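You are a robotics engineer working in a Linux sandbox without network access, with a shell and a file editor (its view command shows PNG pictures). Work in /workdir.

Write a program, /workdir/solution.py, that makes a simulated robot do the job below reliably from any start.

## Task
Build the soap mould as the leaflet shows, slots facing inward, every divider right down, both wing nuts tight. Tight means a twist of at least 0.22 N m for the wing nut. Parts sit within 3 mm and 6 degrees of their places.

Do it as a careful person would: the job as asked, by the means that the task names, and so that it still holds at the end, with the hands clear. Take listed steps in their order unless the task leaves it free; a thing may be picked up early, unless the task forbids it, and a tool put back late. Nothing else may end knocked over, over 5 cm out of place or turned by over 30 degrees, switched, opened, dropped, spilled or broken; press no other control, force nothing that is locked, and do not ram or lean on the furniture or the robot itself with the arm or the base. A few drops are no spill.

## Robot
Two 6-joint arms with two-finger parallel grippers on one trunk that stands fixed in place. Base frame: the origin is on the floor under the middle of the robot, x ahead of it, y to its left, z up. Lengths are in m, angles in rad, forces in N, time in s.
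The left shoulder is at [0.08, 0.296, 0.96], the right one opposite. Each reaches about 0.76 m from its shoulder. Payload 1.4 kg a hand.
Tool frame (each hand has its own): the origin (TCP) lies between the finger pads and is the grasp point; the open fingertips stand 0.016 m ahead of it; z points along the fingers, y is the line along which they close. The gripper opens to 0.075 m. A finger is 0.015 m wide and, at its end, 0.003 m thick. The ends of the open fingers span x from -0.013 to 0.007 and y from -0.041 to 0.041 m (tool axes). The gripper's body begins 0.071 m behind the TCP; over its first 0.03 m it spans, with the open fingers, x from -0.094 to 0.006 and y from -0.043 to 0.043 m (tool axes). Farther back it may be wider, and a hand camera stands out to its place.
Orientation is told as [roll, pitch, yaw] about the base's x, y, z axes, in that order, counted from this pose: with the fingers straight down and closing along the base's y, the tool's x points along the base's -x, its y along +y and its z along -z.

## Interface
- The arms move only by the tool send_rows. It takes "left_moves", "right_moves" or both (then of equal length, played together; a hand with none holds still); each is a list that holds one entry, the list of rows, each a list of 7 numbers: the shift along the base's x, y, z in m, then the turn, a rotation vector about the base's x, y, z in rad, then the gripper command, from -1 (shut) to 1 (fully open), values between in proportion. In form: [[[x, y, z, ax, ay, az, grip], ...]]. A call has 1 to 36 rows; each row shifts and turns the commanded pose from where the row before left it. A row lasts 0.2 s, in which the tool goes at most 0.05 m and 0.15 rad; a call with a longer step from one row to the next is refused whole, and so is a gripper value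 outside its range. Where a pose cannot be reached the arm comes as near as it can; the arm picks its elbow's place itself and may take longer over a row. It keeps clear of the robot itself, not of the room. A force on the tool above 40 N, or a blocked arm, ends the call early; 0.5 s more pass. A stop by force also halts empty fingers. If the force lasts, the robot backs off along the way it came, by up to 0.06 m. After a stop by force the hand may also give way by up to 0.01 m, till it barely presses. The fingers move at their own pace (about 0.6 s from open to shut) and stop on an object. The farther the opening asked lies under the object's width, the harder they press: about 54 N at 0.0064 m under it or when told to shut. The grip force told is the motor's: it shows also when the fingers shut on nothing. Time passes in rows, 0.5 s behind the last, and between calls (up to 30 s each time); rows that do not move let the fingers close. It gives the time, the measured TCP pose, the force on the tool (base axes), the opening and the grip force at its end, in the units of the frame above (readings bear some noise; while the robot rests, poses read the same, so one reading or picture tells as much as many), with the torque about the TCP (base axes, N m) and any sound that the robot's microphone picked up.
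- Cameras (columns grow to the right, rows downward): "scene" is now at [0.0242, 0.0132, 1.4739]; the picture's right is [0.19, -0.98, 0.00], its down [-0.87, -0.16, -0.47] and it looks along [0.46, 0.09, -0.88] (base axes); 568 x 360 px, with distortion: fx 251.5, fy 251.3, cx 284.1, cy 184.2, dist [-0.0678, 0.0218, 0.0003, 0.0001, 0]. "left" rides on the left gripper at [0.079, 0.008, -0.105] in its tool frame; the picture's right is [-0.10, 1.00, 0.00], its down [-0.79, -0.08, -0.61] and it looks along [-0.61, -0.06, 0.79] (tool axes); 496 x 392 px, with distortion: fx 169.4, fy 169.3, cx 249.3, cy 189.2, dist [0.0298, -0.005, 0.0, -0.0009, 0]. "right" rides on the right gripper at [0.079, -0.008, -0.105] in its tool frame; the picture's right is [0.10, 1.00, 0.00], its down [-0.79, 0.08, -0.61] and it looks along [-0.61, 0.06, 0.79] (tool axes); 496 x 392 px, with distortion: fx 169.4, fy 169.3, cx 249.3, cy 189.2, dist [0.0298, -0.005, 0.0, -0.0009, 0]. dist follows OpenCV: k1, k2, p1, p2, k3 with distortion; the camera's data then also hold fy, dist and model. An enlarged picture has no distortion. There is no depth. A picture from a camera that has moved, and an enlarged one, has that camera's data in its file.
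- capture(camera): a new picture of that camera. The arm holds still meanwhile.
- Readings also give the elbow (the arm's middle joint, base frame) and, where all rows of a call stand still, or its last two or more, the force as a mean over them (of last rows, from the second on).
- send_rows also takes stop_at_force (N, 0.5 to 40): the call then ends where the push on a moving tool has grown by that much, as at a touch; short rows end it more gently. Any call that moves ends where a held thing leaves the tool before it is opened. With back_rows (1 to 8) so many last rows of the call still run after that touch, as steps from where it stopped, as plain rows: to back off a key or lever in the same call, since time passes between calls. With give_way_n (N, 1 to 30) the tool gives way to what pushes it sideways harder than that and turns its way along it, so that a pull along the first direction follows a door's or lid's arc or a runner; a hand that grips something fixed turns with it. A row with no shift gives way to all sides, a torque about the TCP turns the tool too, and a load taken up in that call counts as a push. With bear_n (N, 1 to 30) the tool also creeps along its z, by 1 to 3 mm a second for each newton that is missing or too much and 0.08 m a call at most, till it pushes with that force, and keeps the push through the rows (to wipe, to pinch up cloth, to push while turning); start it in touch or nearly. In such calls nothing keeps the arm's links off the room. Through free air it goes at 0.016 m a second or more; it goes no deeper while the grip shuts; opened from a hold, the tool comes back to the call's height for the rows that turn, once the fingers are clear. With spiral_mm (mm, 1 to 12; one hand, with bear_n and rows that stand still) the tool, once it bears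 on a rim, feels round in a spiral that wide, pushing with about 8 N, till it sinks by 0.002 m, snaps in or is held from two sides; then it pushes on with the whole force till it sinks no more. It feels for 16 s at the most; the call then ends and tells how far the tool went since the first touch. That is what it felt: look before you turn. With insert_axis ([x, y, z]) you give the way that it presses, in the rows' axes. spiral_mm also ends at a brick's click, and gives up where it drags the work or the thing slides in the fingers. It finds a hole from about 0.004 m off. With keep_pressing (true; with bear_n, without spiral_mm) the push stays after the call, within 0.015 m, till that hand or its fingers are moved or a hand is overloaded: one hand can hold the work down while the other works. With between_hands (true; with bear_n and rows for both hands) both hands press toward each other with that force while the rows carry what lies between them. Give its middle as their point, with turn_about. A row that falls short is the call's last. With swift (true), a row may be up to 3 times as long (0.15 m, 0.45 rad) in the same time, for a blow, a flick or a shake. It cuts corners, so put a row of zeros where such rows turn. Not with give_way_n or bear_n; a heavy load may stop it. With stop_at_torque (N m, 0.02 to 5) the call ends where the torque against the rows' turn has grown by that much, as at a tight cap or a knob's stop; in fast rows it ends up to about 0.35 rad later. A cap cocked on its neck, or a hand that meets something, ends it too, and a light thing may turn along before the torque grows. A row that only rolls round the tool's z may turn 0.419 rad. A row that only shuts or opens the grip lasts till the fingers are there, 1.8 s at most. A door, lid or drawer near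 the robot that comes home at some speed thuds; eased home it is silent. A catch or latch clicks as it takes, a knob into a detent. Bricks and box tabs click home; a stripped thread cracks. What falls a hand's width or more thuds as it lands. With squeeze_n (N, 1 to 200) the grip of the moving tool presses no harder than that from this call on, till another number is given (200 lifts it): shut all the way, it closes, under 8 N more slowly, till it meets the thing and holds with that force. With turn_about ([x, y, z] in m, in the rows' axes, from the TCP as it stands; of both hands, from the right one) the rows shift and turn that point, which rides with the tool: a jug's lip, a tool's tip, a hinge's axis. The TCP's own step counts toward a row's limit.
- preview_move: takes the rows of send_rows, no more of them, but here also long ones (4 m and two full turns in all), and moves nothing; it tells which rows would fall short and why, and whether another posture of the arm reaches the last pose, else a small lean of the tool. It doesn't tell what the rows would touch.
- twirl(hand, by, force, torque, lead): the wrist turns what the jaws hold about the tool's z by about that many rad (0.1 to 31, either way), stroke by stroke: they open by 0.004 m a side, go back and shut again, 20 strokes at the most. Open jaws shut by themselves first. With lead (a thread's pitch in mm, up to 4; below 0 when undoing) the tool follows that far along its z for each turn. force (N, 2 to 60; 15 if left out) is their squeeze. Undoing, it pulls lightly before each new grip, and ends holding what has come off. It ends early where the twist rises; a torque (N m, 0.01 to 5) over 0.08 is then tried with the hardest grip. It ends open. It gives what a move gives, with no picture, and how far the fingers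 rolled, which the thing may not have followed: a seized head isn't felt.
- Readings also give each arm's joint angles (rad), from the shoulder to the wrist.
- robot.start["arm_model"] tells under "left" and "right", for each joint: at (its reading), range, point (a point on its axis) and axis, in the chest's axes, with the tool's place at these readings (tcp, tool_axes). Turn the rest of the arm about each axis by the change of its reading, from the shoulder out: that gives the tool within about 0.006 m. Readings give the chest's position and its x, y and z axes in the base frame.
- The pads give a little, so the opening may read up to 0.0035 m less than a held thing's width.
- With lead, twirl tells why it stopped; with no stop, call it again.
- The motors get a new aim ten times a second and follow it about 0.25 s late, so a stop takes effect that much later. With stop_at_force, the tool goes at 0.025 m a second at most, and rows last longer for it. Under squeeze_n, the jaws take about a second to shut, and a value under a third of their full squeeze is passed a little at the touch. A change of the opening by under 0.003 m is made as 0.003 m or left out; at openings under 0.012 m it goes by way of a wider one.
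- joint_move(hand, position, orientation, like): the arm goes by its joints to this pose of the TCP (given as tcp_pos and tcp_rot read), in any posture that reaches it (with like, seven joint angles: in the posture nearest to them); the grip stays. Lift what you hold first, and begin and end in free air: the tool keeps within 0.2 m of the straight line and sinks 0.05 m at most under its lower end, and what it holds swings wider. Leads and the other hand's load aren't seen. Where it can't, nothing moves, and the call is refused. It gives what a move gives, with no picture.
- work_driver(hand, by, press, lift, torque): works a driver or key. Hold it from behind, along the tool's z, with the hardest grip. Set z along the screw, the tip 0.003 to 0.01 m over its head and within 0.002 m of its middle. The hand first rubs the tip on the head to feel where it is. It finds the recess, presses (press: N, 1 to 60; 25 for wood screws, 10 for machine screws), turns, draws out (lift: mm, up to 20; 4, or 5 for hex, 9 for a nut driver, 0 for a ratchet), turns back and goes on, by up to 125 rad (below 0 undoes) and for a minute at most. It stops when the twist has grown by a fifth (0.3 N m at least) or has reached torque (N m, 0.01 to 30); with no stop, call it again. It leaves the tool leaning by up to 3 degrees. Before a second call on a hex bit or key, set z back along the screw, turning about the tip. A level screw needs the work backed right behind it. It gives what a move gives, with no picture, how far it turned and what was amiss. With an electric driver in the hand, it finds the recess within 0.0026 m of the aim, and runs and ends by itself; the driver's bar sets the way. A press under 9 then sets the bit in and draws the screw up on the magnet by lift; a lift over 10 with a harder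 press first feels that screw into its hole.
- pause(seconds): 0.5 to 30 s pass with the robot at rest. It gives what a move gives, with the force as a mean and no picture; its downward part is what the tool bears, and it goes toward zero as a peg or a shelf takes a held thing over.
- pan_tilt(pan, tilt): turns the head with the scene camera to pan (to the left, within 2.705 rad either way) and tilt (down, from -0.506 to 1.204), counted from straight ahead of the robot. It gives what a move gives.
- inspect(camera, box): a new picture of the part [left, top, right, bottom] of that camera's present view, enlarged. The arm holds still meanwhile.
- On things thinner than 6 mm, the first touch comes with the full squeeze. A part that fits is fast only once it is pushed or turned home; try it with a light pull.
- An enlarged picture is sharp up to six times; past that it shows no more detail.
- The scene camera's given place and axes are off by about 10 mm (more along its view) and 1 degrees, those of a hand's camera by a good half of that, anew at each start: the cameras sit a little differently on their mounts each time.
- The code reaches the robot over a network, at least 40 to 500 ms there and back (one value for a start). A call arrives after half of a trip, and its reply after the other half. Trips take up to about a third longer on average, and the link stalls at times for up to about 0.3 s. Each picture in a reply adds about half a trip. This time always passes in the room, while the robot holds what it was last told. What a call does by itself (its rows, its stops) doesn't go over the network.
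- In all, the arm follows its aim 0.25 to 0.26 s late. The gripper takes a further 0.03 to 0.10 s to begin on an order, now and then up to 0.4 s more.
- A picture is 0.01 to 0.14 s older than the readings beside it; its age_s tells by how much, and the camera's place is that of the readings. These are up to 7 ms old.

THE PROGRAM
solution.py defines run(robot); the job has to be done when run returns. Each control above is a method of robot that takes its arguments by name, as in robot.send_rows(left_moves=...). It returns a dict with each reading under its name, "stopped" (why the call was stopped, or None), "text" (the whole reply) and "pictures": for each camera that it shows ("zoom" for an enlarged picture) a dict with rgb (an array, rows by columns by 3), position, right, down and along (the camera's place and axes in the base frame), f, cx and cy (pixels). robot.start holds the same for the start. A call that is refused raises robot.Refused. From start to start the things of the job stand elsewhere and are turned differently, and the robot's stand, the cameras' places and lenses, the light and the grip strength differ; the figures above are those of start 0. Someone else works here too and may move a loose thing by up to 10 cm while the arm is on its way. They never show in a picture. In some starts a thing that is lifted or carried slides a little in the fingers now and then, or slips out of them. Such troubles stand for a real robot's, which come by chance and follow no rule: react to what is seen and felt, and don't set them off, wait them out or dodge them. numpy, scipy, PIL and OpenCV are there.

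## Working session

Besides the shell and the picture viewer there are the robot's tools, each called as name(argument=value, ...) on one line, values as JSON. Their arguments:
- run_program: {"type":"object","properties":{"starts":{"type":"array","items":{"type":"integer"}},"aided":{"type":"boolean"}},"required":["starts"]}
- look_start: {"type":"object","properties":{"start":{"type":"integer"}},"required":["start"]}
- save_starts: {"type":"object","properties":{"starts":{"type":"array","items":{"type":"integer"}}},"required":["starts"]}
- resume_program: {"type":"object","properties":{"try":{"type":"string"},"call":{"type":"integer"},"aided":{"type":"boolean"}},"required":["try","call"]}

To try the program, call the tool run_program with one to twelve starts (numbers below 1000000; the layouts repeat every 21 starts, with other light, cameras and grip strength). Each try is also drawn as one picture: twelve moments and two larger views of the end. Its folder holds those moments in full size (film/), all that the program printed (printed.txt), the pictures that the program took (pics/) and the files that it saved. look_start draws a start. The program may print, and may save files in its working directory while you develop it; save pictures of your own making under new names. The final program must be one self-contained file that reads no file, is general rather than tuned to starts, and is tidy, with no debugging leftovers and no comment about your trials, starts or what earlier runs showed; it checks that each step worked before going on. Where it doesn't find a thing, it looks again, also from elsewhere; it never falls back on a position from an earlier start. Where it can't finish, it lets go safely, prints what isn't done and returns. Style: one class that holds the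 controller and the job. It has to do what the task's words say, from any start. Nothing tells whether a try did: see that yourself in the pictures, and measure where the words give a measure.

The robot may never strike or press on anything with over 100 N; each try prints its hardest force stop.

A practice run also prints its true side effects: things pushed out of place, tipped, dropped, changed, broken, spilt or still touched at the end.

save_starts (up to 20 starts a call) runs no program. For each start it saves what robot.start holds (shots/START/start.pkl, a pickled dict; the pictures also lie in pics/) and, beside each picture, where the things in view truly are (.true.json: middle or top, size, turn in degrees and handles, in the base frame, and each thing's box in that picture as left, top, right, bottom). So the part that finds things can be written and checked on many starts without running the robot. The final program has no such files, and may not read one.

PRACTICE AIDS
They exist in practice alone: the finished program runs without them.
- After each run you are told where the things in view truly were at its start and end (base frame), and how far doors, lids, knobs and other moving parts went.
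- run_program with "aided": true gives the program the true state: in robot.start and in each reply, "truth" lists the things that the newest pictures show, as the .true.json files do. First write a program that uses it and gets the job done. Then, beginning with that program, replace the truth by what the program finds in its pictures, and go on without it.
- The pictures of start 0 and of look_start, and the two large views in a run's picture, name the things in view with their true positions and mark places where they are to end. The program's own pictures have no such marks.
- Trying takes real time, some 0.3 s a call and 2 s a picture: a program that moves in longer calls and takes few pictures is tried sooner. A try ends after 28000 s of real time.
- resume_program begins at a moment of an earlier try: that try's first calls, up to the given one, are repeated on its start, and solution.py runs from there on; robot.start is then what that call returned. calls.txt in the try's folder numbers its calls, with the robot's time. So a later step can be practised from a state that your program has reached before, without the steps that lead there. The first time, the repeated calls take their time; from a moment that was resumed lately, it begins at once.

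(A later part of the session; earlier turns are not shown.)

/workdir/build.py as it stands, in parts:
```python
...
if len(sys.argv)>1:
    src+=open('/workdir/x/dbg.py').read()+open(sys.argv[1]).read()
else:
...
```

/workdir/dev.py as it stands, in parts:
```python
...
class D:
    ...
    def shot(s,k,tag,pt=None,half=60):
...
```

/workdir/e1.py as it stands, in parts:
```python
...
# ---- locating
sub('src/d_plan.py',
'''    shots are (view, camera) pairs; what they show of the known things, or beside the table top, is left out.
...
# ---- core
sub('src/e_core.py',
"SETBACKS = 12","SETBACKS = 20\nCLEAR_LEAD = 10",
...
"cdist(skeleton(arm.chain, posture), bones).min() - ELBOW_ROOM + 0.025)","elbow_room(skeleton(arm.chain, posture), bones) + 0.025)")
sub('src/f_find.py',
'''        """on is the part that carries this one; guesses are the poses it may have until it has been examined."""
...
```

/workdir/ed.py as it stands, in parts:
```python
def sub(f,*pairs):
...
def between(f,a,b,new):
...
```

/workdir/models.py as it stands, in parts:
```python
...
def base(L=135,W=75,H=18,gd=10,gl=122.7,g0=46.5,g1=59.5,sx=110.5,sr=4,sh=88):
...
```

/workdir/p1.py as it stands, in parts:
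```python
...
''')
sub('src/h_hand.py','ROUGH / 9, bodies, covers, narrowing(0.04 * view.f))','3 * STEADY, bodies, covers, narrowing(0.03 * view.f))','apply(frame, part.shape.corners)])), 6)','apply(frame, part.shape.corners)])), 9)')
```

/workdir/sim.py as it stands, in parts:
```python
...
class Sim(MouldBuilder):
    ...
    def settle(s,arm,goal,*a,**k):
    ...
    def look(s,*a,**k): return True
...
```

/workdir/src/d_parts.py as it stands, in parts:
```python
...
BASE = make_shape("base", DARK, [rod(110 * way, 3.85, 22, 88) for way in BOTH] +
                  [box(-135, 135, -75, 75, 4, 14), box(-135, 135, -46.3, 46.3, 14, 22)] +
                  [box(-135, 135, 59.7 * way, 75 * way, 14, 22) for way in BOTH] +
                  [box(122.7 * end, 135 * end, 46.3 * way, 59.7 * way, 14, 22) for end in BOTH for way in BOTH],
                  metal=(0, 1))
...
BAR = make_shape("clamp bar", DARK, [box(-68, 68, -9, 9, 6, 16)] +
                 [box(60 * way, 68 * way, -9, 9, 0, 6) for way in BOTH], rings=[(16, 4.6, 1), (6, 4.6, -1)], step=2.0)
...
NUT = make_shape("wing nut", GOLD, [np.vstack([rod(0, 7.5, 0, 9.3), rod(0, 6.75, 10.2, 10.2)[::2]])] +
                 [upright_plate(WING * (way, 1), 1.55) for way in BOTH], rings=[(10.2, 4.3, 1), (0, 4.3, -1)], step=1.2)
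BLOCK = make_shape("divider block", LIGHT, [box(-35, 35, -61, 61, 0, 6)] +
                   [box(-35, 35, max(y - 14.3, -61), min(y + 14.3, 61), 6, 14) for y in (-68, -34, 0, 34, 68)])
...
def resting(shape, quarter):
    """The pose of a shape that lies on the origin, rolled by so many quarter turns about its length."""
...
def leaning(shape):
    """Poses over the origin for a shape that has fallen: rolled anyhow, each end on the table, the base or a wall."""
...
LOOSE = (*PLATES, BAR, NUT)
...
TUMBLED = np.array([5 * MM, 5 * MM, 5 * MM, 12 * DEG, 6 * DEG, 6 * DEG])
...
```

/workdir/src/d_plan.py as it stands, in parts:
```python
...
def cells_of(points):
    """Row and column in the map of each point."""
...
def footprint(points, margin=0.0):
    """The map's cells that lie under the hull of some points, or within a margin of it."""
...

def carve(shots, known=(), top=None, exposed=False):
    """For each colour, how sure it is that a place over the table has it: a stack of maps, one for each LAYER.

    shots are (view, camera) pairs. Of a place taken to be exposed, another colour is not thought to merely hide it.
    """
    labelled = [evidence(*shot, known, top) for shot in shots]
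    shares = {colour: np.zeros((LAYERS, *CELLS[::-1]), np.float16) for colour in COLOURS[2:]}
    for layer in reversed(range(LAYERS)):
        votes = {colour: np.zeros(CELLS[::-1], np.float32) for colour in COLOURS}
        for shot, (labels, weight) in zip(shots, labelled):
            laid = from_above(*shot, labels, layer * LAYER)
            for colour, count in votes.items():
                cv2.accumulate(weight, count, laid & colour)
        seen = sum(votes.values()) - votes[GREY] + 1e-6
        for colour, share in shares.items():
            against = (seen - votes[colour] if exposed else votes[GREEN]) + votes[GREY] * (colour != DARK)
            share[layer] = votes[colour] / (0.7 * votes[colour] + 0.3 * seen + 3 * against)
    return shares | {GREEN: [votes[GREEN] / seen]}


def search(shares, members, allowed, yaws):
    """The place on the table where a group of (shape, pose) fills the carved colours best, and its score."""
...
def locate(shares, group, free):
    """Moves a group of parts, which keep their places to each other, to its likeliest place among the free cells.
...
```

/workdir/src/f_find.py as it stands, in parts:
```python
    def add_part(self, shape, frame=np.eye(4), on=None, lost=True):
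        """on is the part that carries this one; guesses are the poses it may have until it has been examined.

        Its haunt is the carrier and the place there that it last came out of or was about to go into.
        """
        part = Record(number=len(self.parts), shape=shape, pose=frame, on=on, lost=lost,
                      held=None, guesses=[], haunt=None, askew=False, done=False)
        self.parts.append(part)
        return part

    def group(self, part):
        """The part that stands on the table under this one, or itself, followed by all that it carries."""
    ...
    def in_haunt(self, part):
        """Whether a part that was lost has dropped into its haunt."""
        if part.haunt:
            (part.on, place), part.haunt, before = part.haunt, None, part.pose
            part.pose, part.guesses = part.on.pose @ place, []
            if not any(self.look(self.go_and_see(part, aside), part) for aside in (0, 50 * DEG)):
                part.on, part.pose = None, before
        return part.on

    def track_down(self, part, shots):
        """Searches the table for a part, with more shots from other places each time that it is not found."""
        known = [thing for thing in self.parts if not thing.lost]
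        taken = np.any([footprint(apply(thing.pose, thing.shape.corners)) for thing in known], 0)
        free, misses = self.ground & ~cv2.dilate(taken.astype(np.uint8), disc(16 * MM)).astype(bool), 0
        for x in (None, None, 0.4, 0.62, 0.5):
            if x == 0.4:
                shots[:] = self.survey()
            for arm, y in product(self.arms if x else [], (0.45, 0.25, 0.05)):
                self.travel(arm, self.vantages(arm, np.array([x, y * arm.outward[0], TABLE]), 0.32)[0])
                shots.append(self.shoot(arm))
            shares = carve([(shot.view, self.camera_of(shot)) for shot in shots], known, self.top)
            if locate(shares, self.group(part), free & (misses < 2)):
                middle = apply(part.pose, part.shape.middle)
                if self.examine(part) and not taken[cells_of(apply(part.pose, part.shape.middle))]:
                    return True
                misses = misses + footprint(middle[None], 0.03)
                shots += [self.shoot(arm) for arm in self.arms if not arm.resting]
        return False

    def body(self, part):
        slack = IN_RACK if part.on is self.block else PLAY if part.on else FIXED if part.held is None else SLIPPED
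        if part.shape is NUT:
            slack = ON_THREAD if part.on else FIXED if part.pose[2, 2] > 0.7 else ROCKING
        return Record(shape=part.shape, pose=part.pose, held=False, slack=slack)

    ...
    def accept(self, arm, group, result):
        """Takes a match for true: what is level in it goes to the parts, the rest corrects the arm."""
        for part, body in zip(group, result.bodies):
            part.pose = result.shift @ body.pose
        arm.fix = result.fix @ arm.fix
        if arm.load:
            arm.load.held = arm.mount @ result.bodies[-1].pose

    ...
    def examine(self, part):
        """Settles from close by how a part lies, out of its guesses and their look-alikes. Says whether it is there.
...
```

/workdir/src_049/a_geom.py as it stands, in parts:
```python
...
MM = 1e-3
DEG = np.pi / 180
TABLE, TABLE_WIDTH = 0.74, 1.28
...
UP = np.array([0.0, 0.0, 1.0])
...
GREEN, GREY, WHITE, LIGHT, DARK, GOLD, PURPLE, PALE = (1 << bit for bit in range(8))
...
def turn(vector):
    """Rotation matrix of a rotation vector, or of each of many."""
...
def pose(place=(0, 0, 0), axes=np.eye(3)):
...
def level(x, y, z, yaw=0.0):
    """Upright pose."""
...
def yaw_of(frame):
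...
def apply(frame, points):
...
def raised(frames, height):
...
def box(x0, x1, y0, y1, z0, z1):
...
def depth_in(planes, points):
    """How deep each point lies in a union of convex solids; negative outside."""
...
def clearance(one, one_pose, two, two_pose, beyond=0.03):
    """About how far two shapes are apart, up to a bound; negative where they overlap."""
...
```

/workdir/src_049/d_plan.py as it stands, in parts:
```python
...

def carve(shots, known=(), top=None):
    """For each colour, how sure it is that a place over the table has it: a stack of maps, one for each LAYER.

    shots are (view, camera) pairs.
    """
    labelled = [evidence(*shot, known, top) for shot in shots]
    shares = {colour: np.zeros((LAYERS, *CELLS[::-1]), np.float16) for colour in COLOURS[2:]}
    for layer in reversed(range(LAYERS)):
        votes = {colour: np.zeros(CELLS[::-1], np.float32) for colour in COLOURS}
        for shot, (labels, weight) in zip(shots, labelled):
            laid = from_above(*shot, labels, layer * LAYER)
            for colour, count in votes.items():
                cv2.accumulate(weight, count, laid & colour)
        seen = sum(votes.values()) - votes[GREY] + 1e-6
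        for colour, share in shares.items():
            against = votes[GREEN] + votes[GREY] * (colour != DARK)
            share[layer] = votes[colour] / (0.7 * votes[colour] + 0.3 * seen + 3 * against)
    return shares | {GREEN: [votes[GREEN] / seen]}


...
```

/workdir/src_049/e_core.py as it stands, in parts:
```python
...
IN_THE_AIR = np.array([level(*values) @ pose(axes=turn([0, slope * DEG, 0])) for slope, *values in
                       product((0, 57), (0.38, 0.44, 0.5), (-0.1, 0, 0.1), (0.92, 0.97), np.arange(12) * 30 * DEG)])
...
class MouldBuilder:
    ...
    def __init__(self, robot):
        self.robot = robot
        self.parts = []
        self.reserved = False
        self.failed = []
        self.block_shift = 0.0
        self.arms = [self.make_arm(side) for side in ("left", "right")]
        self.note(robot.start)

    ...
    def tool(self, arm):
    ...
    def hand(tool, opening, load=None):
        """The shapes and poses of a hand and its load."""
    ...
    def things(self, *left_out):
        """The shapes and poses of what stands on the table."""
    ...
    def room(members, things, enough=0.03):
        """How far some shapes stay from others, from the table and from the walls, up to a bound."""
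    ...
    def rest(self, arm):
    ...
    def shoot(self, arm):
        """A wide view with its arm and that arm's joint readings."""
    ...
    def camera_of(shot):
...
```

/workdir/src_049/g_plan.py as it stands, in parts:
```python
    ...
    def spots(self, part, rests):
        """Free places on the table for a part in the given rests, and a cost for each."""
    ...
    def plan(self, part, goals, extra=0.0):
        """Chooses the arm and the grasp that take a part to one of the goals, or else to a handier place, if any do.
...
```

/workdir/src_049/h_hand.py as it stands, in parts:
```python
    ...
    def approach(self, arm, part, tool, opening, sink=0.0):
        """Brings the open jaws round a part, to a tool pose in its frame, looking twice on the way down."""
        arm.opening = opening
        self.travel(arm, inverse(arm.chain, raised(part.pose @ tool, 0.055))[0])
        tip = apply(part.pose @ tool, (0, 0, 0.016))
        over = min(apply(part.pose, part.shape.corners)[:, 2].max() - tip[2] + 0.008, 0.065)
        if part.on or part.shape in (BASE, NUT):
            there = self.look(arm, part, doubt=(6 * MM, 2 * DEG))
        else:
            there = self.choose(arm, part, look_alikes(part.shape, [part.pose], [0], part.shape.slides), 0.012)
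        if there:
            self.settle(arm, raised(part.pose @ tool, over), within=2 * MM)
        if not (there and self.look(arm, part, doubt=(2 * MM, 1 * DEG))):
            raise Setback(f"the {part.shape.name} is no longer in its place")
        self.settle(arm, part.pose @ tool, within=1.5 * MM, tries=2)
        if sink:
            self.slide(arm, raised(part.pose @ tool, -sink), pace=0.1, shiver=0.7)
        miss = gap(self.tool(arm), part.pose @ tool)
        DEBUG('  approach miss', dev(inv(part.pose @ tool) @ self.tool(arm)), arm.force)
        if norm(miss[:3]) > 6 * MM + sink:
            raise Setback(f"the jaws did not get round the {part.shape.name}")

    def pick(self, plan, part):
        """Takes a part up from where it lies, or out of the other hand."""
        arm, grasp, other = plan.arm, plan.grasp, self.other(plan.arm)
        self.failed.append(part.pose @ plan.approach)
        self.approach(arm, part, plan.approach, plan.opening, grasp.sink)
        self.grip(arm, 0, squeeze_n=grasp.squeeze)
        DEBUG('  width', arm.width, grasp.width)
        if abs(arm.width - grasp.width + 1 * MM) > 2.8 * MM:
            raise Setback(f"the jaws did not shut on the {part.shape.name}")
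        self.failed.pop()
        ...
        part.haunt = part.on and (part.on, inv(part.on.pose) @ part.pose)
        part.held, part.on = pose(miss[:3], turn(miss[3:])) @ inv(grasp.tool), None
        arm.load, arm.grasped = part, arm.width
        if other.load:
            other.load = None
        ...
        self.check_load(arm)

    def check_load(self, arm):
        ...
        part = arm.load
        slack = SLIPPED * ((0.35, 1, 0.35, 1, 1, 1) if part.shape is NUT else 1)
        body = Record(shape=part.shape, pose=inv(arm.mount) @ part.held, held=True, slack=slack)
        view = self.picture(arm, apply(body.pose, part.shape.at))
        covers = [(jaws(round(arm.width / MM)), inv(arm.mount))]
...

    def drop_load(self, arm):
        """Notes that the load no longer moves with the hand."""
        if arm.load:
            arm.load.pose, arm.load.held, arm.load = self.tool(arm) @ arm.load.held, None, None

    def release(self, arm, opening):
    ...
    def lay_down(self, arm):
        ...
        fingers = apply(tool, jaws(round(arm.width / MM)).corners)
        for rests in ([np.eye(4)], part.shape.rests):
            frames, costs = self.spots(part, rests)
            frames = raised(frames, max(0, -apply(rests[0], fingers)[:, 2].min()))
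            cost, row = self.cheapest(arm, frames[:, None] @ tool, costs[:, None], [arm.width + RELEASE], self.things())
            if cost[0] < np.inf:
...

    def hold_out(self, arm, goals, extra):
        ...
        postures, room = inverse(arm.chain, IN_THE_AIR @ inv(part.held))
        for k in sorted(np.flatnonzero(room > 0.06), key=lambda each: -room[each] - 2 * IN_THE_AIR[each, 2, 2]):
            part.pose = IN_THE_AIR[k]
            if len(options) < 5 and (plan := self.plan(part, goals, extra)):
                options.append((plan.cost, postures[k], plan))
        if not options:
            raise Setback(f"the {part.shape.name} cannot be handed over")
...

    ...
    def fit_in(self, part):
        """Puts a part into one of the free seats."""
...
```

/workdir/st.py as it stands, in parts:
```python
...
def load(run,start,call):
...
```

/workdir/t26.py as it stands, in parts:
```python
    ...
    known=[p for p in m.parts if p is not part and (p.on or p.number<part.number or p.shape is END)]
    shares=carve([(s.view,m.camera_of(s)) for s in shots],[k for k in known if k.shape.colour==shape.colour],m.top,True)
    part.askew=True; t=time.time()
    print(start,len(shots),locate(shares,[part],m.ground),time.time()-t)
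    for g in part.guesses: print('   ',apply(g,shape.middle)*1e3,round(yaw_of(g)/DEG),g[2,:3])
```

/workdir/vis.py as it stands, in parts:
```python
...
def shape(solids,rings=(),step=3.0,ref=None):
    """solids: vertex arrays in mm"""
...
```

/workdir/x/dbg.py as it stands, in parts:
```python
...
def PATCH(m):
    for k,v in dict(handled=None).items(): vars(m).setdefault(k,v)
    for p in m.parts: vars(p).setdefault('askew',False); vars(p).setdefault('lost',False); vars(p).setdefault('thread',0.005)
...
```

View /workdir/v/m.png

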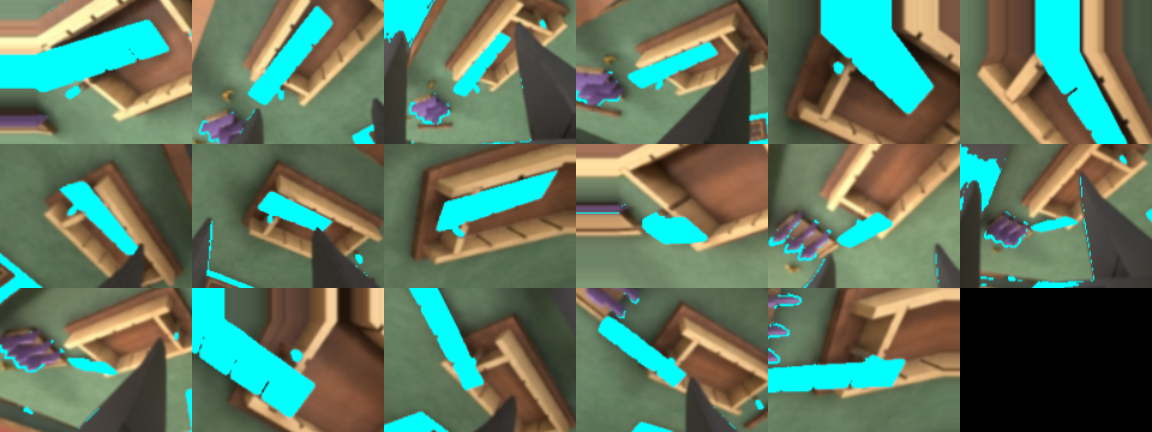

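```bash
cd /workdir && export OMP_NUM_THREADS=1 && cat > e_3.py <<'E'
from ed import *
between('d_parts.py','def leaning','for kind, quarters in ((BLOCK','''def leaning(shape):
    """Poses over the origin for a shape that has fallen on something: at any height, slope and roll."""
    frames = [pose(UP * height * MM, turn([0, slope * DEG, 0])) @ resting(shape, eighth / 2)
              for height, slope, eighth in product(range(0, 67, 11), range(-36, 37, 12), range(8))]
    return [frame for frame in frames if apply(frame, shape.corners)[:, 2].min() > -5 * MM]


''')
E
python3 e_3.py; python3 build.py x/e9.py; sed -i 's/locate(shares,\[part\],m.ground)/locate(shares,[part],m.ground\&footprint(box(0.2,0.58,-0.45,0.45,0,0)))/' t26.py; python3 t26.py;  sed -i 's/m.top,True/m.top,False/' t26.py; python3 t26.py
```

```text
[178, 178, 124, 70, 158, 108]
located long divider [0.47 0.47 0.47 0.46 0.46 0.45 0.42 0.42] [318.24 -99.09 796.83] -99
1 12 True 10.213573217391968
    [ 336.   -102.    796.83] -99 [ 0.41 -0.91 -0.  ]
    [ 336.   -100.    796.83] -99 [0.41 0.91 0.  ]
    [ 336.   -100.    796.83] 81 [-0.41 -0.91 -0.  ]
    [ 336.   -102.    807.83] -99 [ 0.41 -0.91 -0.  ]
    [ 336.   -102.    796.83] 79 [-0.41  0.91  0.  ]
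    [336.   -96.   796.96] -98 [ 0.21 -0.98 -0.  ]
    [336.   -96.   796.96] 82 [-0.21 -0.98 -0.  ]
    [ 336.   -102.    807.83] 81 [-0.41 -0.91 -0.  ]
located long divider [0.51 0.49 0.47 0.46 0.44 0.43 0.43 0.43] [ 352.02 -171.09  774.83] 87
18 12 True 11.074434757232666
    [ 370.   -172.    774.83] 87 [0.41 0.91 0.  ]
    [ 370.   -172.    774.83] -93 [-0.41 -0.91 -0.  ]
    [ 370.   -172.    774.83] 87 [ 0.41 -0.91 -0.  ]
    [ 370.   -170.    774.83] -93 [-0.41  0.91  0.  ]
    [ 366.   -172.    785.83] 85 [0.41 0.91 0.  ]
    [ 368.   -166.    796.62] -95 [-0.59 -0.81 -0.  ]
    [ 368.   -164.    796.62] 86 [0.59 0.81 0.  ]
    [ 366.   -170.    785.83] -95 [-0.41 -0.91 -0.  ]
located short end [0.64 0.63 0.61 0.61 0.61 0.6  0.6  0.59] [439.85 250.47 756.  ] 97
11 12 True 9.08042597770691
    [420. 248. 756.] 97 [-0. -1. -0.]
    [420.   248.   755.89] -85 [0.21 0.98 0.  ]
    [422. 246. 745.] 99 [-0. -1. -0.]
    [420. 246. 756.] -83 [0. 1. 0.]
    [420.   248.   755.89] 95 [-0.21 -0.98 -0.  ]
    [422. 248. 745.] -84 [0. 1. 0.]
    [418.   246.   757.68] -81 [ 0.   -0.71  0.71]
    [418.   248.   755.89] -87 [ 0.21 -0.98 -0.  ]
located wing nut [0.24 0.22 0.22 0.22 0.21 0.21 0.21 0.19] [ 366.41 -208.34  740.  ] 86
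7 12 True 1.4073965549468994
    [ 366.   -214.    747.81] 86 [0.59 0.   0.81]
    [ 362.   -212.    757.41] -87 [-0.59 -0.57 -0.57]
    [ 366.   -216.    749.44] -90 [-0.21  0.    0.98]
    [ 362.   -212.    757.41] 90 [ 0.59  0.57 -0.57]
    [ 366.   -212.    758.81] 90 [ 0.59  0.   -0.81]
    [ 366.   -216.    749.44] 89 [0.21 0.   0.98]
    [ 364.   -212.    758.81] -92 [-0.59  0.   -0.81]
    [ 366.   -208.    757.13] -118 [-0.59 -0.81 -0.  ]
[178, 178, 124, 70, 158, 108]
located long divider [0.51 0.48 0.47 0.47 0.47 0.47 0.47 0.46] [318.19 -93.4  796.96] -98
1 12 True 15.00290560722351
    [336.   -96.   796.96] -98 [ 0.21 -0.98 -0.  ]
    [336.   -98.   796.96] 81 [-0.21  0.98  0.  ]
    [336.   -96.   796.96] 82 [-0.21 -0.98 -0.  ]
    [336.   -98.   796.96] -98 [0.21 0.98 0.  ]
    [336.   -98.   796.83] 79 [-0.41 -0.91 -0.  ]
    [334.   -98.   807.96] -97 [0.21 0.98 0.  ]
    [338.   -98.   796.83] -100 [0.41 0.91 0.  ]
    [ 336.   -102.    796.83] -100 [ 0.41 -0.91 -0.  ]
located long divider [0.49 0.47 0.46 0.46 0.45 0.43 0.42 0.42] [ 352.02 -171.09  774.83] 87
18 12 True 14.773698091506958
    [ 370.   -172.    774.83] 87 [0.41 0.91 0.  ]
    [ 370.   -170.    774.83] 86 [ 0.41 -0.91 -0.  ]
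    [ 370.   -170.    774.83] -95 [-0.41 -0.91 -0.  ]
    [ 370.   -172.    774.83] -94 [-0.41  0.91  0.  ]
    [ 366.   -172.    785.83] 85 [0.41 0.91 0.  ]
    [ 366.   -170.    785.83] -95 [-0.41 -0.91 -0.  ]
    [ 366.   -170.    785.83] 85 [ 0.41 -0.91 -0.  ]
    [ 366.   -170.    785.83] -96 [-0.41  0.91  0.  ]
located short end [0.63 0.63 0.62 0.61 0.6  0.59 0.59 0.59] [439.85 250.47 756.  ] 97
11 12 True 9.955450296401978
    [420. 248. 756.] 97 [-0. -1. -0.]
    [422. 246. 745.] 99 [-0. -1. -0.]
    [420.   248.   755.89] -85 [0.21 0.98 0.  ]
    [420. 246. 756.] -83 [0. 1. 0.]
    [422. 248. 745.] -84 [0. 1. 0.]
    [420.   248.   755.89] 95 [-0.21 -0.98 -0.  ]
    [418.   246.   757.68] -79 [ 0.   -0.71  0.71]
    [418.   248.   755.89] 97 [-0.21  0.98  0.  ]
located wing nut [0.5  0.48 0.48 0.48 0.4  0.4  0.39 0.39] [ 363.99 -213.67  740.  ] -90
7 12 True 4.270005702972412
    [ 364.   -208.    747.81] -90 [0.59 0.   0.81]
    [ 364.   -208.    749.44] -89 [-0.21  0.   -0.98]
    [ 364.   -206.    749.65] -91 [-0.  0. -1.]
    [ 364.   -208.    749.44] 89 [ 0.21  0.   -0.98]
    [ 364.   -212.    749.85] 79 [ 0.59 -0.57  0.57]
    [ 366.   -216.    749.44] 91 [0.21 0.   0.98]
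    [ 364.   -208.    746.92] -114 [0.41 0.91 0.  ]
    [ 366.   -210.    748.82] 91 [-0.41  0.    0.91]
```

```bash
cd /workdir && export OMP_NUM_THREADS=1 && cat > e_3.py <<'E'
from ed import *
sub('d_plan.py',
'def carve(shots, known=(), top=None, exposed=False):','def carve(shots, known=(), top=None):',
'''    shots are (view, camera) pairs. Of a place taken to be exposed, another colour is not thought to merely hide it.
''','''    shots are (view, camera) pairs.
''',
'''            against = (seen - votes[colour] if exposed else votes[GREEN]) + votes[GREY] * (colour != DARK)
''','''            against = votes[GREEN] + votes[GREY] * (colour != DARK)
''')
E
python3 e_3.py; python3 build.py x/e9.py; sed -i 's/\[k for k in known if k.shape.colour==shape.colour\],m.top,False/known,m.top/' t26.py; python3 t26.py
```

```text
[178, 178, 124, 70, 158, 108]
located long divider [0.56 0.54 0.53 0.5  0.49 0.49 0.47 0.47] [312. -68. 806.] 88
1 12 True 18.187426567077637
    [312. -68. 824.] 88 [-0.  0.  1.]
    [312. -68. 824.] -92 [ 0.  0. -1.]
    [312.   -64.   823.61] 89 [0.21 0.   0.98]
    [312.   -64.   823.61] -91 [-0.21  0.    0.98]
    [312.   -64.   823.61] -91 [-0.21  0.   -0.98]
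    [312.   -66.   823.61] 89 [ 0.21  0.   -0.98]
    [320. -90. 758.] 84 [-0.  0.  1.]
    [336. -90. 786.] -97 [ 0. -1. -0.]
located long divider [0.46 0.43 0.43 0.43 0.42 0.41 0.4  0.4 ] [ 354. -156.  740.] 85
18 12 True 17.644319534301758
    [ 354. -156.  758.] 85 [ 0. -0.  1.]
    [ 372.   -168.    774.83] 81 [ 0.41 -0.91 -0.  ]
    [ 370.   -170.    774.83] 86 [0.41 0.91 0.  ]
    [ 370.   -174.    774.83] -97 [-0.41  0.91  0.  ]
    [ 370.   -174.    774.83] -97 [-0.41 -0.91 -0.  ]
    [ 370.   -168.    763.96] -93 [-0.21  0.98  0.  ]
    [ 370.   -166.    774.96] 84 [ 0.21 -0.98 -0.  ]
    [ 330. -180.  824.] 78 [ 0. -0.  1.]
located short end [0.63 0.63 0.62 0.61 0.6  0.59 0.59 0.59] [439.85 250.47 756.  ] 97
11 12 True 10.711801052093506
    [420. 248. 756.] 97 [-0. -1. -0.]
    [422. 246. 745.] 99 [-0. -1. -0.]
    [420.   248.   755.89] -85 [0.21 0.98 0.  ]
    [420. 246. 756.] -83 [0. 1. 0.]
    [422. 248. 745.] -84 [0. 1. 0.]
    [418.   246.   757.68] -79 [ 0.   -0.71  0.71]
    [420.   248.   755.89] 97 [-0.21 -0.98 -0.  ]
    [418.   246.   757.68] -83 [ 0.    0.71 -0.71]
located wing nut [0.52 0.49 0.49 0.48 0.43 0.41 0.41 0.41] [ 363.99 -213.67  740.  ] -90
7 12 True 2.9982707500457764
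    [ 364.   -208.    747.81] -90 [0.59 0.   0.81]
    [ 364.   -206.    749.65] -91 [-0.  0. -1.]
    [ 364.   -208.    749.44] -89 [-0.21  0.   -0.98]
    [ 364.   -208.    749.44] 89 [ 0.21  0.   -0.98]
    [ 366.   -208.    746.92] -119 [0.41 0.91 0.  ]
    [ 364.   -212.    749.85] 79 [ 0.59 -0.57  0.57]
    [ 366.   -210.    749.44] 91 [-0.21  0.    0.98]
    [ 366.   -210.    748.82] 91 [-0.41  0.    0.91]
```

```bash
cd /workdir && export OMP_NUM_THREADS=1 && cat > e_3.py <<'E'
from ed import *
between('f_find.py','''            shares = carve([(shot.view''','''    def body(self, part)''','''            views, part.askew, match = [(shot.view, self.camera_of(shot)) for shot in shots], False, 0
            if locate(carve(views, known, self.top), self.group(part), free & (misses < 2)):
                misses = misses + footprint(apply(part.pose, part.shape.middle)[None], 0.03)
                if self.examine(part) and not taken[cells_of(apply(part.pose, part.shape.middle))]:
                    match = max(part.match, 0.35)
                else:
                    shots += [self.shoot(arm) for arm in self.arms if not arm.resting]
            if self.lies_askew(part, views, match) or match:
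                return True
        return False

    def lies_askew(self, part, views, match):
        """Tries all poses for a part that has a poor match so far, under the ways that its kind was carried along."""
        if part.shape in self.trails and match < (0.45 if part.shape is NUT else 0.8):
            alike = [thing for thing in self.parts if not thing.lost and thing.shape.colour == part.shape.colour]
            before, part.askew = part.pose, True
            found = locate(carve(views, alike, self.top), [part], self.trails[part.shape]) and self.examine(part)
            middle = apply(part.pose, part.shape.middle[None])
            apart = all(depth_in(thing.shape.planes, apply(inv(thing.pose), middle)) < -1.5 * MM for thing in alike)
            if not (found and apart and part.match > match + 0.1):
                part.pose, part.guesses, part.askew = before, [], False
        return part.askew

''')
sub('f_find.py','''        return Record(shape=part.shape, pose=part.pose, held=False, slack=slack)''',
'''        return Record(shape=part.shape, pose=part.pose, held=False, slack=TUMBLED if part.askew else slack)''',
'''            part.pose = result.shift @ body.pose
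''','''            part.pose, part.match = result.shift @ body.pose, body.match
''',
'''        Its haunt is the carrier and the place there that it last came out of or was about to go into.
''','''        Its haunt is the carrier and the place there that it last came out of or was about to go into.
        It is askew where it has fallen and rests on none of its sides.
''',
'''            part.pose, part.guesses = part.on.pose @ place, []
''','''            part.pose, part.guesses, part.askew = part.on.pose @ place, [], False
''')
sub('e_core.py','''        self.failed = []
''','''        self.failed = []
        self.trails = {}
''')
sub('h_hand.py',
'''        part.held, part.on = pose(miss[:3], turn(miss[3:])) @ inv(grasp.tool), None
''','''        part.held, part.on, part.askew = pose(miss[:3], turn(miss[3:])) @ inv(grasp.tool), None, False
''',
'''        body = Record(shape=part.shape, pose=inv(arm.mount) @ part.held, held=True, slack=slack)
''','''        if abs(part.held[1, 2]) > 0.7:  # held by its edges, it may have any roll
            slack = TUMBLED
        body = Record(shape=part.shape, pose=inv(arm.mount) @ part.held, held=True, slack=slack)
''',
'''        """Notes that the load no longer moves with the hand."""
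        if arm.load:
            arm.load.pose, arm.load.held, arm.load = self.tool(arm) @ arm.load.held, None, None
''','''        """Notes that the load no longer moves with the hand, and the way that it has come."""
        if part := arm.load:
            ends = np.array([part.pose, self.tool(arm) @ part.held])
            self.trails[part.shape] = self.trails.get(part.shape, False) | self.ground & footprint(ends[:, :3, 3], 0.12)
            part.pose, part.held, arm.load = ends[1], None, None
''',
'''        for rests in ([np.eye(4)], part.shape.rests):
            frames, costs = self.spots(part, rests)
            frames = raised(frames, max(0, -apply(rests[0], fingers)[:, 2].min()))
''','''        for rest in [resting(part.shape, quarter) for quarter in (0, 1, 3, 2)]:
            frames, costs = self.spots(part, [rest])
            frames = raised(frames, max(0, -apply(rest, fingers)[:, 2].min()))
''',
'''        for k in sorted(np.flatnonzero(room > 0.06), key=lambda each: -room[each] - 2 * IN_THE_AIR[each, 2, 2]):
            part.pose = IN_THE_AIR[k]
            if len(options) < 5 and (plan := self.plan(part, goals, extra)):
                options.append((plan.cost, postures[k], plan))
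''','''        for k in np.flatnonzero(room > 0.06):
            part.pose = IN_THE_AIR[k]
            if plan := self.plan(part, goals, extra):
                options.append((plan.cost + plan.strain + 0.15 / room[k] - 2 * part.pose[2, 2], postures[k], plan))
''')
sub('x/dbg.py',"dict(handled=None)","dict(trails={s:m.ground&footprint(box(0.2,0.58,-0.45,0.45,0,0)) for s in LOOSE})")
E
python3 e_3.py; python3 build.py x/e9.py; grep -n "class Record" -A8 src/a_geom.py; python3 dm.py 1 2 49:17:179:180; cat sim.py
```

```text
(388, 992, 3)
"""ideal-geometry dry run of the planner on made-up layouts: python3 sim.py FIRST LAST [-v]"""
import sys,time,traceback
from lay import *
import solution as S
V='-v' in sys.argv
if not V: S.DEBUG=lambda *a:None
S.SAVE=S.LAG=S.REPORT=lambda *a:None
ST=stocks(); MS={k:load(*v) for k,v in ST.items()}
class Sim(MouldBuilder):
    def log(s,t):
        t+=' @'+'>'.join(f.name for f in traceback.extract_stack()[3:-1] if f.name not in('send','glide','slide','work'))
        if t.split('|')[0] not in [n.split('|')[0] for n in s.notes[-3:]]: s.notes.append(t)
        if V: print('   !!',t)
    def send(s,arm,aims,**o):
        other=s.other(arm); bones=skeleton(other.chain,s.posture(other))
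        for q in list(aims)[::-2]:
            T=forward(arm.chain,q+arm.offsets); r=inverse(arm.chain,T)[1]
            if r<-0.06: s.log('reach|%.2f %s'%(r,(q/DEG).round()))
            e=elbow_room(skeleton(arm.chain,q+arm.offsets),bones)
            if e<-0.015: s.log('elbows|%.3f'%e)
            if s.check:
                for sh,fr in s.hand(T,arm.width,arm.load):
                    for th in s.things(*s.skip)+s.hand(s.tool(other),other.width):
                        c=clearance(sh,fr,*th,0.004)
                        if c<s.check: s.log('hit %s-%s|%.1f'%(sh.name,th[0].name,c*1e3))
        arm.aim=np.array(aims[-1]); arm.angles=arm.aim.copy(); arm.resting=False
        arm.width=arm.opening if arm.opening else s.w
    def travel(s,arm,goal,alone=True):
        old=s.check; s.check=0.003; arm.width=arm.opening or arm.width
        super().travel(arm,goal,alone); s.check=old
    def settle(s,arm,goal,*a,**k):
        m=super().settle(arm,goal,*a,**k)
        if m>0.002: s.log('settle|%.1f'%(m*1e3))
        return m
    def look(s,*a,**k): return True
    choose=look
    def examine(s,part): s.go_and_see(part,0); part.guesses=[]; return True
    def check_load(s,arm): pass
    def sight_seat(s,*a): pass
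    def side_view(s,*a): pass
    def height_over(s,*a): return 0
    def feel_in(s,*a): pass
    def feel_bar(s,arm,seat): s.swivel(arm,seat,0.01,wrap(-yaw_of(seat),np.pi)); arm.doubt=STEADY/10
    def stroke(s,arm,seat,idle):
        super().stroke(arm,seat,idle); arm.load.thread=0; return len(idle)>2
    def pick(s,plan,part):
        s.w=plan.grasp.width-1e-3; s.n['pick']+=1; s.strain.append((round(plan.strain,1),part.shape.name)); super().pick(plan,part)
    def take_nut(s,*a): s.w=0.014; super().take_nut(*a)
    def drag(s,plan,part):
        s.w=0.004; s.n['drag '+part.shape.name[:6]]+=1; return super().drag(plan,part)-unit(plan.shift)*(0.01 if part is s.base else 0.005)
    def pull_base(s,*a):
        super().pull_base(*a)
        for th in s.things(s.base):
            c=clearance(BASE,s.base.pose,*th)
            if c<0.002: s.log('base touches %s|%.0f'%(th[0].name,c*1e3))
    def move_block(s,*a):
        super().move_block(*a); g=s.group(s.block)
        for th in s.things(*g):
            c=min(clearance(p.shape,p.pose,*th) for p in g)
            if c<0.002: s.log('block touches %s|%.0f'%(th[0].name,c*1e3))
    def put_down(s,arm,f):
        if arm.load.shape in (SPINE,CROSS): s.log('set down '+arm.load.shape.name+'|')
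        super().put_down(arm,f)
    def watch(s,arm,*a):
        q=arm.angles; super().watch(arm,*a)
        if q is arm.angles: s.log('nowatch|')
    def insert(s,arm,seat):
        T=s.over_seat(arm,seat,0); s.ins.append((round(float(s.effort(arm,T)),1),arm.load.shape.name)); super().insert(arm,seat)
def make(seed):
    rng=np.random.default_rng(seed); ks=sorted(ST); m=load(*ST[ks[rng.integers(len(ks))]]); m.__class__=Sim
    if seed>=9000: m=load(*ST[seed-9000]); m.__class__=Sim
    C=m.floor[1]
    while seed<9000:
        placed=[m.parts[0]]
        for p in m.parts[1:]:
            if p.on: continue
            for t in range(60):
                o=MS[ks[rng.integers(len(ks))]]; q=o.parts[p.number]
                if p.shape is BASE and seed>=1000 and seed<2000: o=MS[13]; q=o.base
                if p.shape in (SIDE,END,BAR,NUT): q=[x for x in o.parts if x.shape is p.shape][rng.integers(2)]
                T=C@inv(o.floor[1])@q.pose; T=about(T[:3,3],UP*rng.normal()*(5 if p.shape in(BASE,BLOCK,SIDE) else 40)*DEG,np.r_[rng.normal(size=2)*0.015,0])@T
                ch=T@inv(p.pose)
                for g in m.group(p): g.pose=ch@g.pose
                if m.stretch(np.array([g.pose for g in m.group(p)])).max()<0.683 and all(m.top[cells_of(apply(g.pose,g.shape.corners))].all() and all(clearance(g.shape,g.pose,b.shape,b.pose)>0.016 for b in placed) for g in m.group(p)): break
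            else: break
            placed+=m.group(p)
        else: break
    import collections
    m.notes,m.check,m.skip,m.n,m.strain,m.ins,m.w=[],0,[],collections.Counter(),[],[],0
    m.recover=lambda:None
    return m
def draw(m,f):
    img=np.full((*CELLS[::-1],3),40,np.uint8); img[m.top]=(60,110,60)
    for p in m.parts:
        img[footprint(apply(p.pose,p.shape.corners))]={DARK:(30,60,120),LIGHT:(120,190,230),WHITE:(255,255,255),PURPLE:(200,80,160),GOLD:(0,220,255)}[p.shape.colour]
    for a in m.arms: cv2.circle(img,(int((a.chain.points[0,1]-CORNER[1])/CELL),int((a.chain.points[0,0]-CORNER[0])/CELL)),int(.48/CELL),(0,0,255))
    cv2.imwrite(f,img[::-1,::-1])
if __name__=='__main__':
  for seed in range(int(sys.argv[1]),int(sys.argv[2])+1):
    m=make(seed); t=time.time(); B0=m.block.pose.copy()
    if V: draw(m,'v/sim0.png')
    try: m.work(); res='ok'
    except Exception as e:
        res='FAIL %s @%s'%(e,'>'.join(f.name for f in traceback.extract_tb(sys.exc_info()[2])[2:]))
    if V: draw(m,'v/sim1.png')
    print(seed,res,'%ds'%(time.time()-t),dict(m.n),'strain',max(m.strain,default=0),'ins',max(m.ins,default=0),'block %d'%(norm((m.block.pose-B0)[:3,3])*1e3),*['\n     '+n for n in m.notes[:6]],flush=True)
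```

View /workdir/v/m.png

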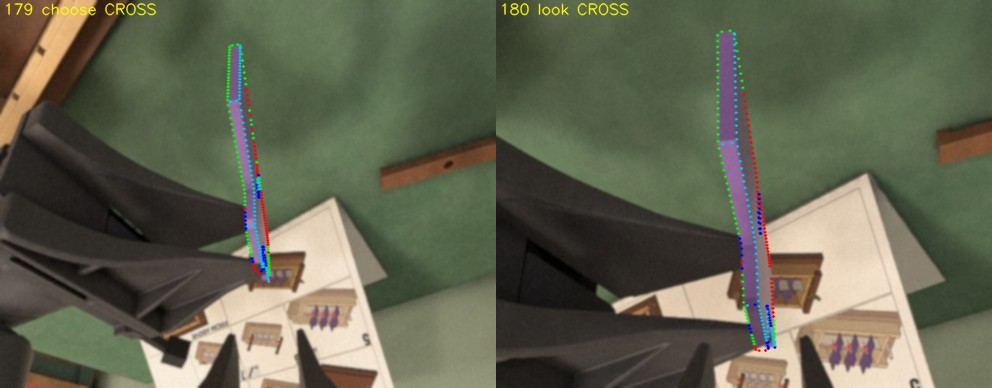

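```bash
cd /workdir && export OMP_NUM_THREADS=1 && grep -n "Record" src/a_geom.py | head -3; cat > e_3.py <<'E'
from ed import *
sub('h_hand.py','''            self.settle(arm, raised(part.pose @ tool, over), within=2 * MM)
        if not (there and self.look(arm, part, doubt=(2 * MM, 1 * DEG))):
''','''            self.settle(arm, raised(part.pose @ tool, over), within=2 * MM)
            there = self.look(arm, part, doubt=(2 * MM, 1 * DEG)) or part.held is not None
        if not there:
''')
E
python3 e_3.py; python3 build.py x/e9.py; cat > sim2.py <<'E'
"""dry run on fallen parts: python3 sim2.py FIRST LAST [-v]"""
from sim import *
import glob,re,collections
STATES=[]
for f in sorted(glob.glob('runs/048_start*/printed.txt')):
    s=int(re.search(r'start(\d+)',f)[1]); ev=[(m[1],int(m[2])) for m in re.finditer(r'== saved (base|long side|short end|long divider|cross divider|clamp bar) call (\d+)',open(f).read())]
    STATES+=[(48,s,c) for _,c in ev[:-1]]
for seed in range(int(sys.argv[1]),int(sys.argv[2])+1):
    rng=np.random.default_rng(seed); key=STATES[rng.integers(len(STATES))]; m=load(*key); m.__class__=Sim
    m.notes,m.check,m.skip,m.n,m.strain,m.ins,m.w=[],0,[],collections.Counter(),[],[],0
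    part=next(p for sh in LOOSE for p in m.parts if p.shape is sh and not p.done)
    a=part.pose[:3,3].copy(); part.on=None; part.guesses=[]; q=rng.choice([1,3,2] if part.shape is BAR else [1,3])
    while 1:
        xy=(a+rng.random()*(m.base.pose[:3,3]-a))[:2]+rng.normal(size=2)*0.04
        part.pose=level(*xy,TABLE,rng.random()*6.3)@resting(part.shape,q)
        if m.top[cells_of(apply(part.pose,part.shape.corners))].all() and min(clearance(part.shape,part.pose,*t) for t in m.things(part))>0.004 and not footprint(apply(m.base.pose,BASE.corners))[cells_of(apply(part.pose,part.shape.corners))].any(): break
    t=time.time(); yaw=yaw_of(part.pose)/DEG
    for arm in m.arms: m.rest(arm)
    try: m.fit_in(part); res='ok'
    except Exception as e: res='FAIL %s @%s'%(e,'>'.join(f.name for f in traceback.extract_tb(sys.exc_info()[2])[1:]))
    print(seed,part.shape.name,q,(xy*1e3).round(),round(yaw),res,'%ds'%(time.time()-t),dict(m.n),[float(s) for s,_ in m.strain],*['\n     '+n for n in m.notes[:4]],flush=True)
E
(timeout 550 python3 sim2.py 0 29 > sim_a.txt 2>&1 &  timeout 550 python3 sim2.py 30 59 > sim_b.txt 2>&1; wait); cat sim_a.txt sim_b.txt | cut -c1-190
```

```text
5:from types import SimpleNamespace as Record
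156:    return Record(name=name, colour=colour, planes=planes, solids=[s * MM for s in solids],
Traceback (most recent call last):
  File "/workdir/sim2.py", line 2, in <module>
    from sim import *
  File "/workdir/sim.py", line 8, in <module>
    ST=stocks(); MS={k:load(*v) for k,v in ST.items()}
                       ~~~~^^^^
  File "/workdir/st.py", line 5, in load
    m=MouldBuilder.__new__(MouldBuilder); d,_=S._U(open(f'/workdir/runs/{run:03d}_start{start}/state{call}.pkl','rb')).load(); vars(m).update(d); S.PATCH(m); return m
                                                                                                                                                  ~~~~~~~^^^
  File "/workdir/solution.py", line 2164, in PATCH
    for k,v in dict(trails={s:m.ground&footprint(box(0.2,0.58,-0.45,0.45,0,0)) for s in LOOSE}).items(): vars(m).setdefault(k,v)
                            ^^^^^^^^^^^^^^^^^^^^^^^^^^^^^^^^^^^^^^^^^^^^^^^^^^
TypeError: unhashable type: 'types.SimpleNamespace'
Traceback (most recent call last):
  File "/workdir/sim2.py", line 2, in <module>
    from sim import *
  File "/workdir/sim.py", line 8, in <module>
    ST=stocks(); MS={k:load(*v) for k,v in ST.items()}
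                       ~~~~^^^^
  File "/workdir/st.py", line 5, in load
    m=MouldBuilder.__new__(MouldBuilder); d,_=S._U(open(f'/workdir/runs/{run:03d}_start{start}/state{call}.pkl','rb')).load(); vars(m).update(d); S.PATCH(m); return m
                                                                                                                                                  ~~~~~~~^^^
  File "/workdir/solution.py", line 2164, in PATCH
    for k,v in dict(trails={s:m.ground&footprint(box(0.2,0.58,-0.45,0.45,0,0)) for s in LOOSE}).items(): vars(m).setdefault(k,v)
                            ^^^^^^^^^^^^^^^^^^^^^^^^^^^^^^^^^^^^^^^^^^^^^^^^^^
TypeError: unhashable type: 'types.SimpleNamespace'
```

```bash
cd /workdir && export OMP_NUM_THREADS=1 && cat > e_3.py <<'E'
from ed import *
sub('h_hand.py','''            self.trails[part.shape] = self.trails.get(part.shape, False) | self.ground & footprint(ends[:, :3, 3], 0.12)
''','''            self.trails[part.shape.name] |= self.ground & footprint(ends[:, :3, 3], 0.12)
''')
sub('e_core.py','self.trails = {}','self.trails = {shape.name: False for shape in LOOSE}')
sub('f_find.py','''        if part.shape in self.trails and match < (0.45 if part.shape is NUT else 0.8):
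''','''        trail = self.trails.get(part.shape.name)
        if np.any(trail) and match < (0.45 if part.shape is NUT else 0.8):
''','self.trails[part.shape])','trail)','haunt=None, askew=False, done=False)','haunt=None, askew=False, match=0, done=False)')
sub('x/dbg.py','{s:m.ground','{s.name:m.ground')
E
python3 e_3.py; python3 build.py x/e9.py; (timeout 550 python3 sim2.py 0 29 > sim_a.txt 2>&1 &  timeout 550 python3 sim2.py 30 59 > sim_b.txt 2>&1; wait); cat sim_a.txt sim_b.txt | cut -c1-190
```

```text
0 short end 3 [446. 224.] -66 ok 20s {'pick': 2} [1.2, 0.8]
1 cross divider 3 [ 391. -182.] -162 ok 14s {'pick': 2} [0.7, 0.8]
2 long side 1 [463. 263.] -89 ok 14s {'drag long s': 1, 'pick': 2} [2.4, 2.8]
3 cross divider 1 [ 498. -107.] -104 ok 32s {'pick': 2} [0.5, 4.3]
4 cross divider 3 [ 389. -191.] -122 ok 20s {'pick': 2} [0.4, 3.5]
5 long side 3 [403. 203.] 145 ok 19s {'pick': 2} [0.7, 4.4]
6 short end 3 [520. 181.] 19 FAIL the short end cannot be handed over @fit_in>fetch>hold_out 5s {'pick': 1} [1.8]
7 short end 3 [586. 325.] 92 ok 20s {'pick': 2} [4.6, 1.0]
8 cross divider 1 [ 379. -210.] 48 ok 16s {'pick': 2} [4.5, 3.1]
9 long side 3 [316. 309.] 96 ok 20s {'pick': 2} [0.6, 2.8]
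10 short end 3 [537. 250.] -175 ok 50s {'pick': 3} [0.4, 1.1, 0.4]
11 cross divider 1 [ 515. -125.] 53 ok 9s {'pick': 2} [0.9, 0.6]
12 short end 1 [291. 445.] 169 FAIL the short end cannot be handed over @fit_in>fetch>hold_out 7s {'pick': 1} [1.2]
13 cross divider 3 [ 511. -215.] -173 ok 8s {'pick': 2} [0.4, 3.1]
14 clamp bar 2 [ 413. -386.] 57 ok 11s {'pick': 2} [4.1, 2.9] 
     hit wrist-long divider|-5.2 @hold_out>travel>travel 
     hit wrist-cross divider|-12.4 @hold_out>travel>travel 
     hit wrist-long side|-6.7 @hold_out>travel>travel 
     hit wrist-short end|-2.7 @insert>lower>line_up>travel>travel>rest>travel>travel
15 long side 3 [524. 369.] 94 ok 16s {'pick': 3} [1.6, 0.7, 1.8]
16 long divider 3 [ 639. -198.] 65 ok 7s {'drag long d': 1, 'pick': 2} [1.2, 0.9]
17 clamp bar 2 [484. 204.] 30 FAIL no grasp takes the clamp bar to its place @fit_in>fetch 5s {'drag clamp ': 8} []
18 cross divider 1 [ 458. -261.] -32 ok 7s {'pick': 2} [1.2, 0.7]
19 long side 1 [250. 267.] -111 ok 28s {'pick': 2} [0.8, 5.4]
20 cross divider 1 [ 512. -207.] 14 ok 7s {'pick': 2} [1.2, 0.7]
21 cross divider 3 [ 392. -189.] -165 ok 14s {'pick': 2} [4.1, 1.3]
22 short end 1 [424. 236.] 166 ok 34s {'pick': 2} [0.4, 1.7]
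23 long divider 3 [478. -64.] 23 ok 7s {'pick': 2} [3.9, 0.9]
24 cross divider 1 [496. -71.] -70 ok 36s {'pick': 2} [1.4, 3.9] 
     hit wrist-long divider|1.6 @hold_out>travel>travel
25 long side 1 [590. 104.] -90 ok 15s {'drag long s': 1, 'pick': 3} [1.0, 4.0, 0.4]
26 short end 1 [684. 118.] -66 ok 13s {'drag short ': 1, 'pick': 3} [1.2, 0.9, 0.7]
27 long side 3 [398. 388.] -94 ok 19s {'pick': 2} [3.4, 3.8]
28 clamp bar 2 [490. 183.] 64 ok 16s {'drag clamp ': 1, 'pick': 2} [1.0, 3.0] 
     hit wrist-long side|-0.4 @hold_out>travel>travel
29 short end 1 [653. 320.] 8 ok 14s {'pick': 2} [1.2, 1.6] 
     reach|-0.07 [-48.  30.  66. -92.  -6. -89.] @pick>pick
30 short end 1 [359. 287.] 85 ok 26s {'pick': 3} [1.4, 1.6, 0.7]
31 cross divider 3 [ 579. -112.] -105 ok 10s {'pick': 2} [3.8, 0.9]
32 cross divider 1 [ 643. -207.] 17 ok 8s {'pick': 2} [1.2, 0.7]
33 cross divider 1 [ 524. -204.] 73 ok 12s {'pick': 2} [0.6, 1.3]
34 cross divider 1 [ 406. -100.] 177 ok 13s {'pick': 2} [1.3, 0.9]
35 short end 1 [380. 274.] -150 ok 29s {'pick': 2} [0.4, 1.8]
36 cross divider 1 [497. -46.] -47 ok 22s {'drag cross ': 2, 'pick': 2} [2.7, 0.8]
37 clamp bar 2 [471. 490.] 88 ok 12s {'pick': 3} [1.5, 2.7, 0.9] 
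     hit wrist-long divider|1.0 @hold_out>travel>travel 
     hit wrist-cross divider|-12.6 @hold_out>travel>travel 
     hit wrist-long side|-13.0 @hold_out>travel>travel
38 clamp bar 3 [511. 322.] -23 ok 19s {'pick': 2} [0.9, 0.7]
39 cross divider 3 [ 426. -137.] -49 ok 10s {'pick': 2} [0.4, 4.6]
40 cross divider 3 [ 402. -211.] -88 ok 10s {'pick': 2} [0.7, 4.4]
41 clamp bar 2 [373. 209.] -25 FAIL no grasp takes the clamp bar to its place @fit_in>fetch 4s {'drag clamp ': 8} []
42 long side 3 [423. 364.] 109 ok 14s {'pick': 2} [1.6, 0.8]
43 long side 3 [463. 355.] -117 ok 29s {'pick': 2} [0.4, 3.9]
44 long side 1 [386. 323.] 59 ok 19s {'pick': 2} [0.9, 4.0]
45 long side 3 [421. 336.] -107 ok 33s {'pick': 2} [0.4, 2.9]
46 long side 3 [447. 348.] 71 ok 11s {'pick': 2} [0.9, 0.7]
47 long side 3 [500. 265.] 175 ok 25s {'pick': 2} [0.4, 3.9]
48 cross divider 1 [ 563. -127.] 21 ok 13s {'pick': 2} [1.6, 3.0]
49 cross divider 1 [518.   6.] -55 ok 19s {'pick': 2} [1.6, 1.6]
50 short end 3 [500. 214.] 119 ok 50s {'pick': 3} [0.4, 1.1, 0.4]
51 cross divider 3 [485. -12.] 99 ok 14s {'pick': 2} [0.9, 0.8]
52 cross divider 3 [549. -24.] 129 ok 14s {'drag cross ': 2, 'pick': 2} [8.7, 1.6]
53 long side 1 [355. 308.] -78 ok 13s {'drag long s': 1, 'pick': 2} [3.5, 3.8]
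54 cross divider 1 [253. -56.] -103 ok 13s {'pick': 2} [0.9, 1.3]
55 cross divider 3 [529.  80.] -95 ok 10s {'drag cross ': 2, 'pick': 2} [6.3, 0.8]
56 long divider 3 [555. -39.] -147 ok 17s {'pick': 2} [0.6, 0.7]
57 cross divider 3 [478.  -5.] 142 ok 34s {'drag cross ': 1, 'pick': 2} [1.9, 0.7]
58 long side 1 [568. 281.] -55 ok 9s {'pick': 3} [1.2, 3.5, 0.9]
59 long divider 3 [ 578. -161.] -19 ok 19s {'pick': 2} [0.7, 1.2] 
     elbows|-0.021 @insert>lower>watch>watch>travel>travel
```

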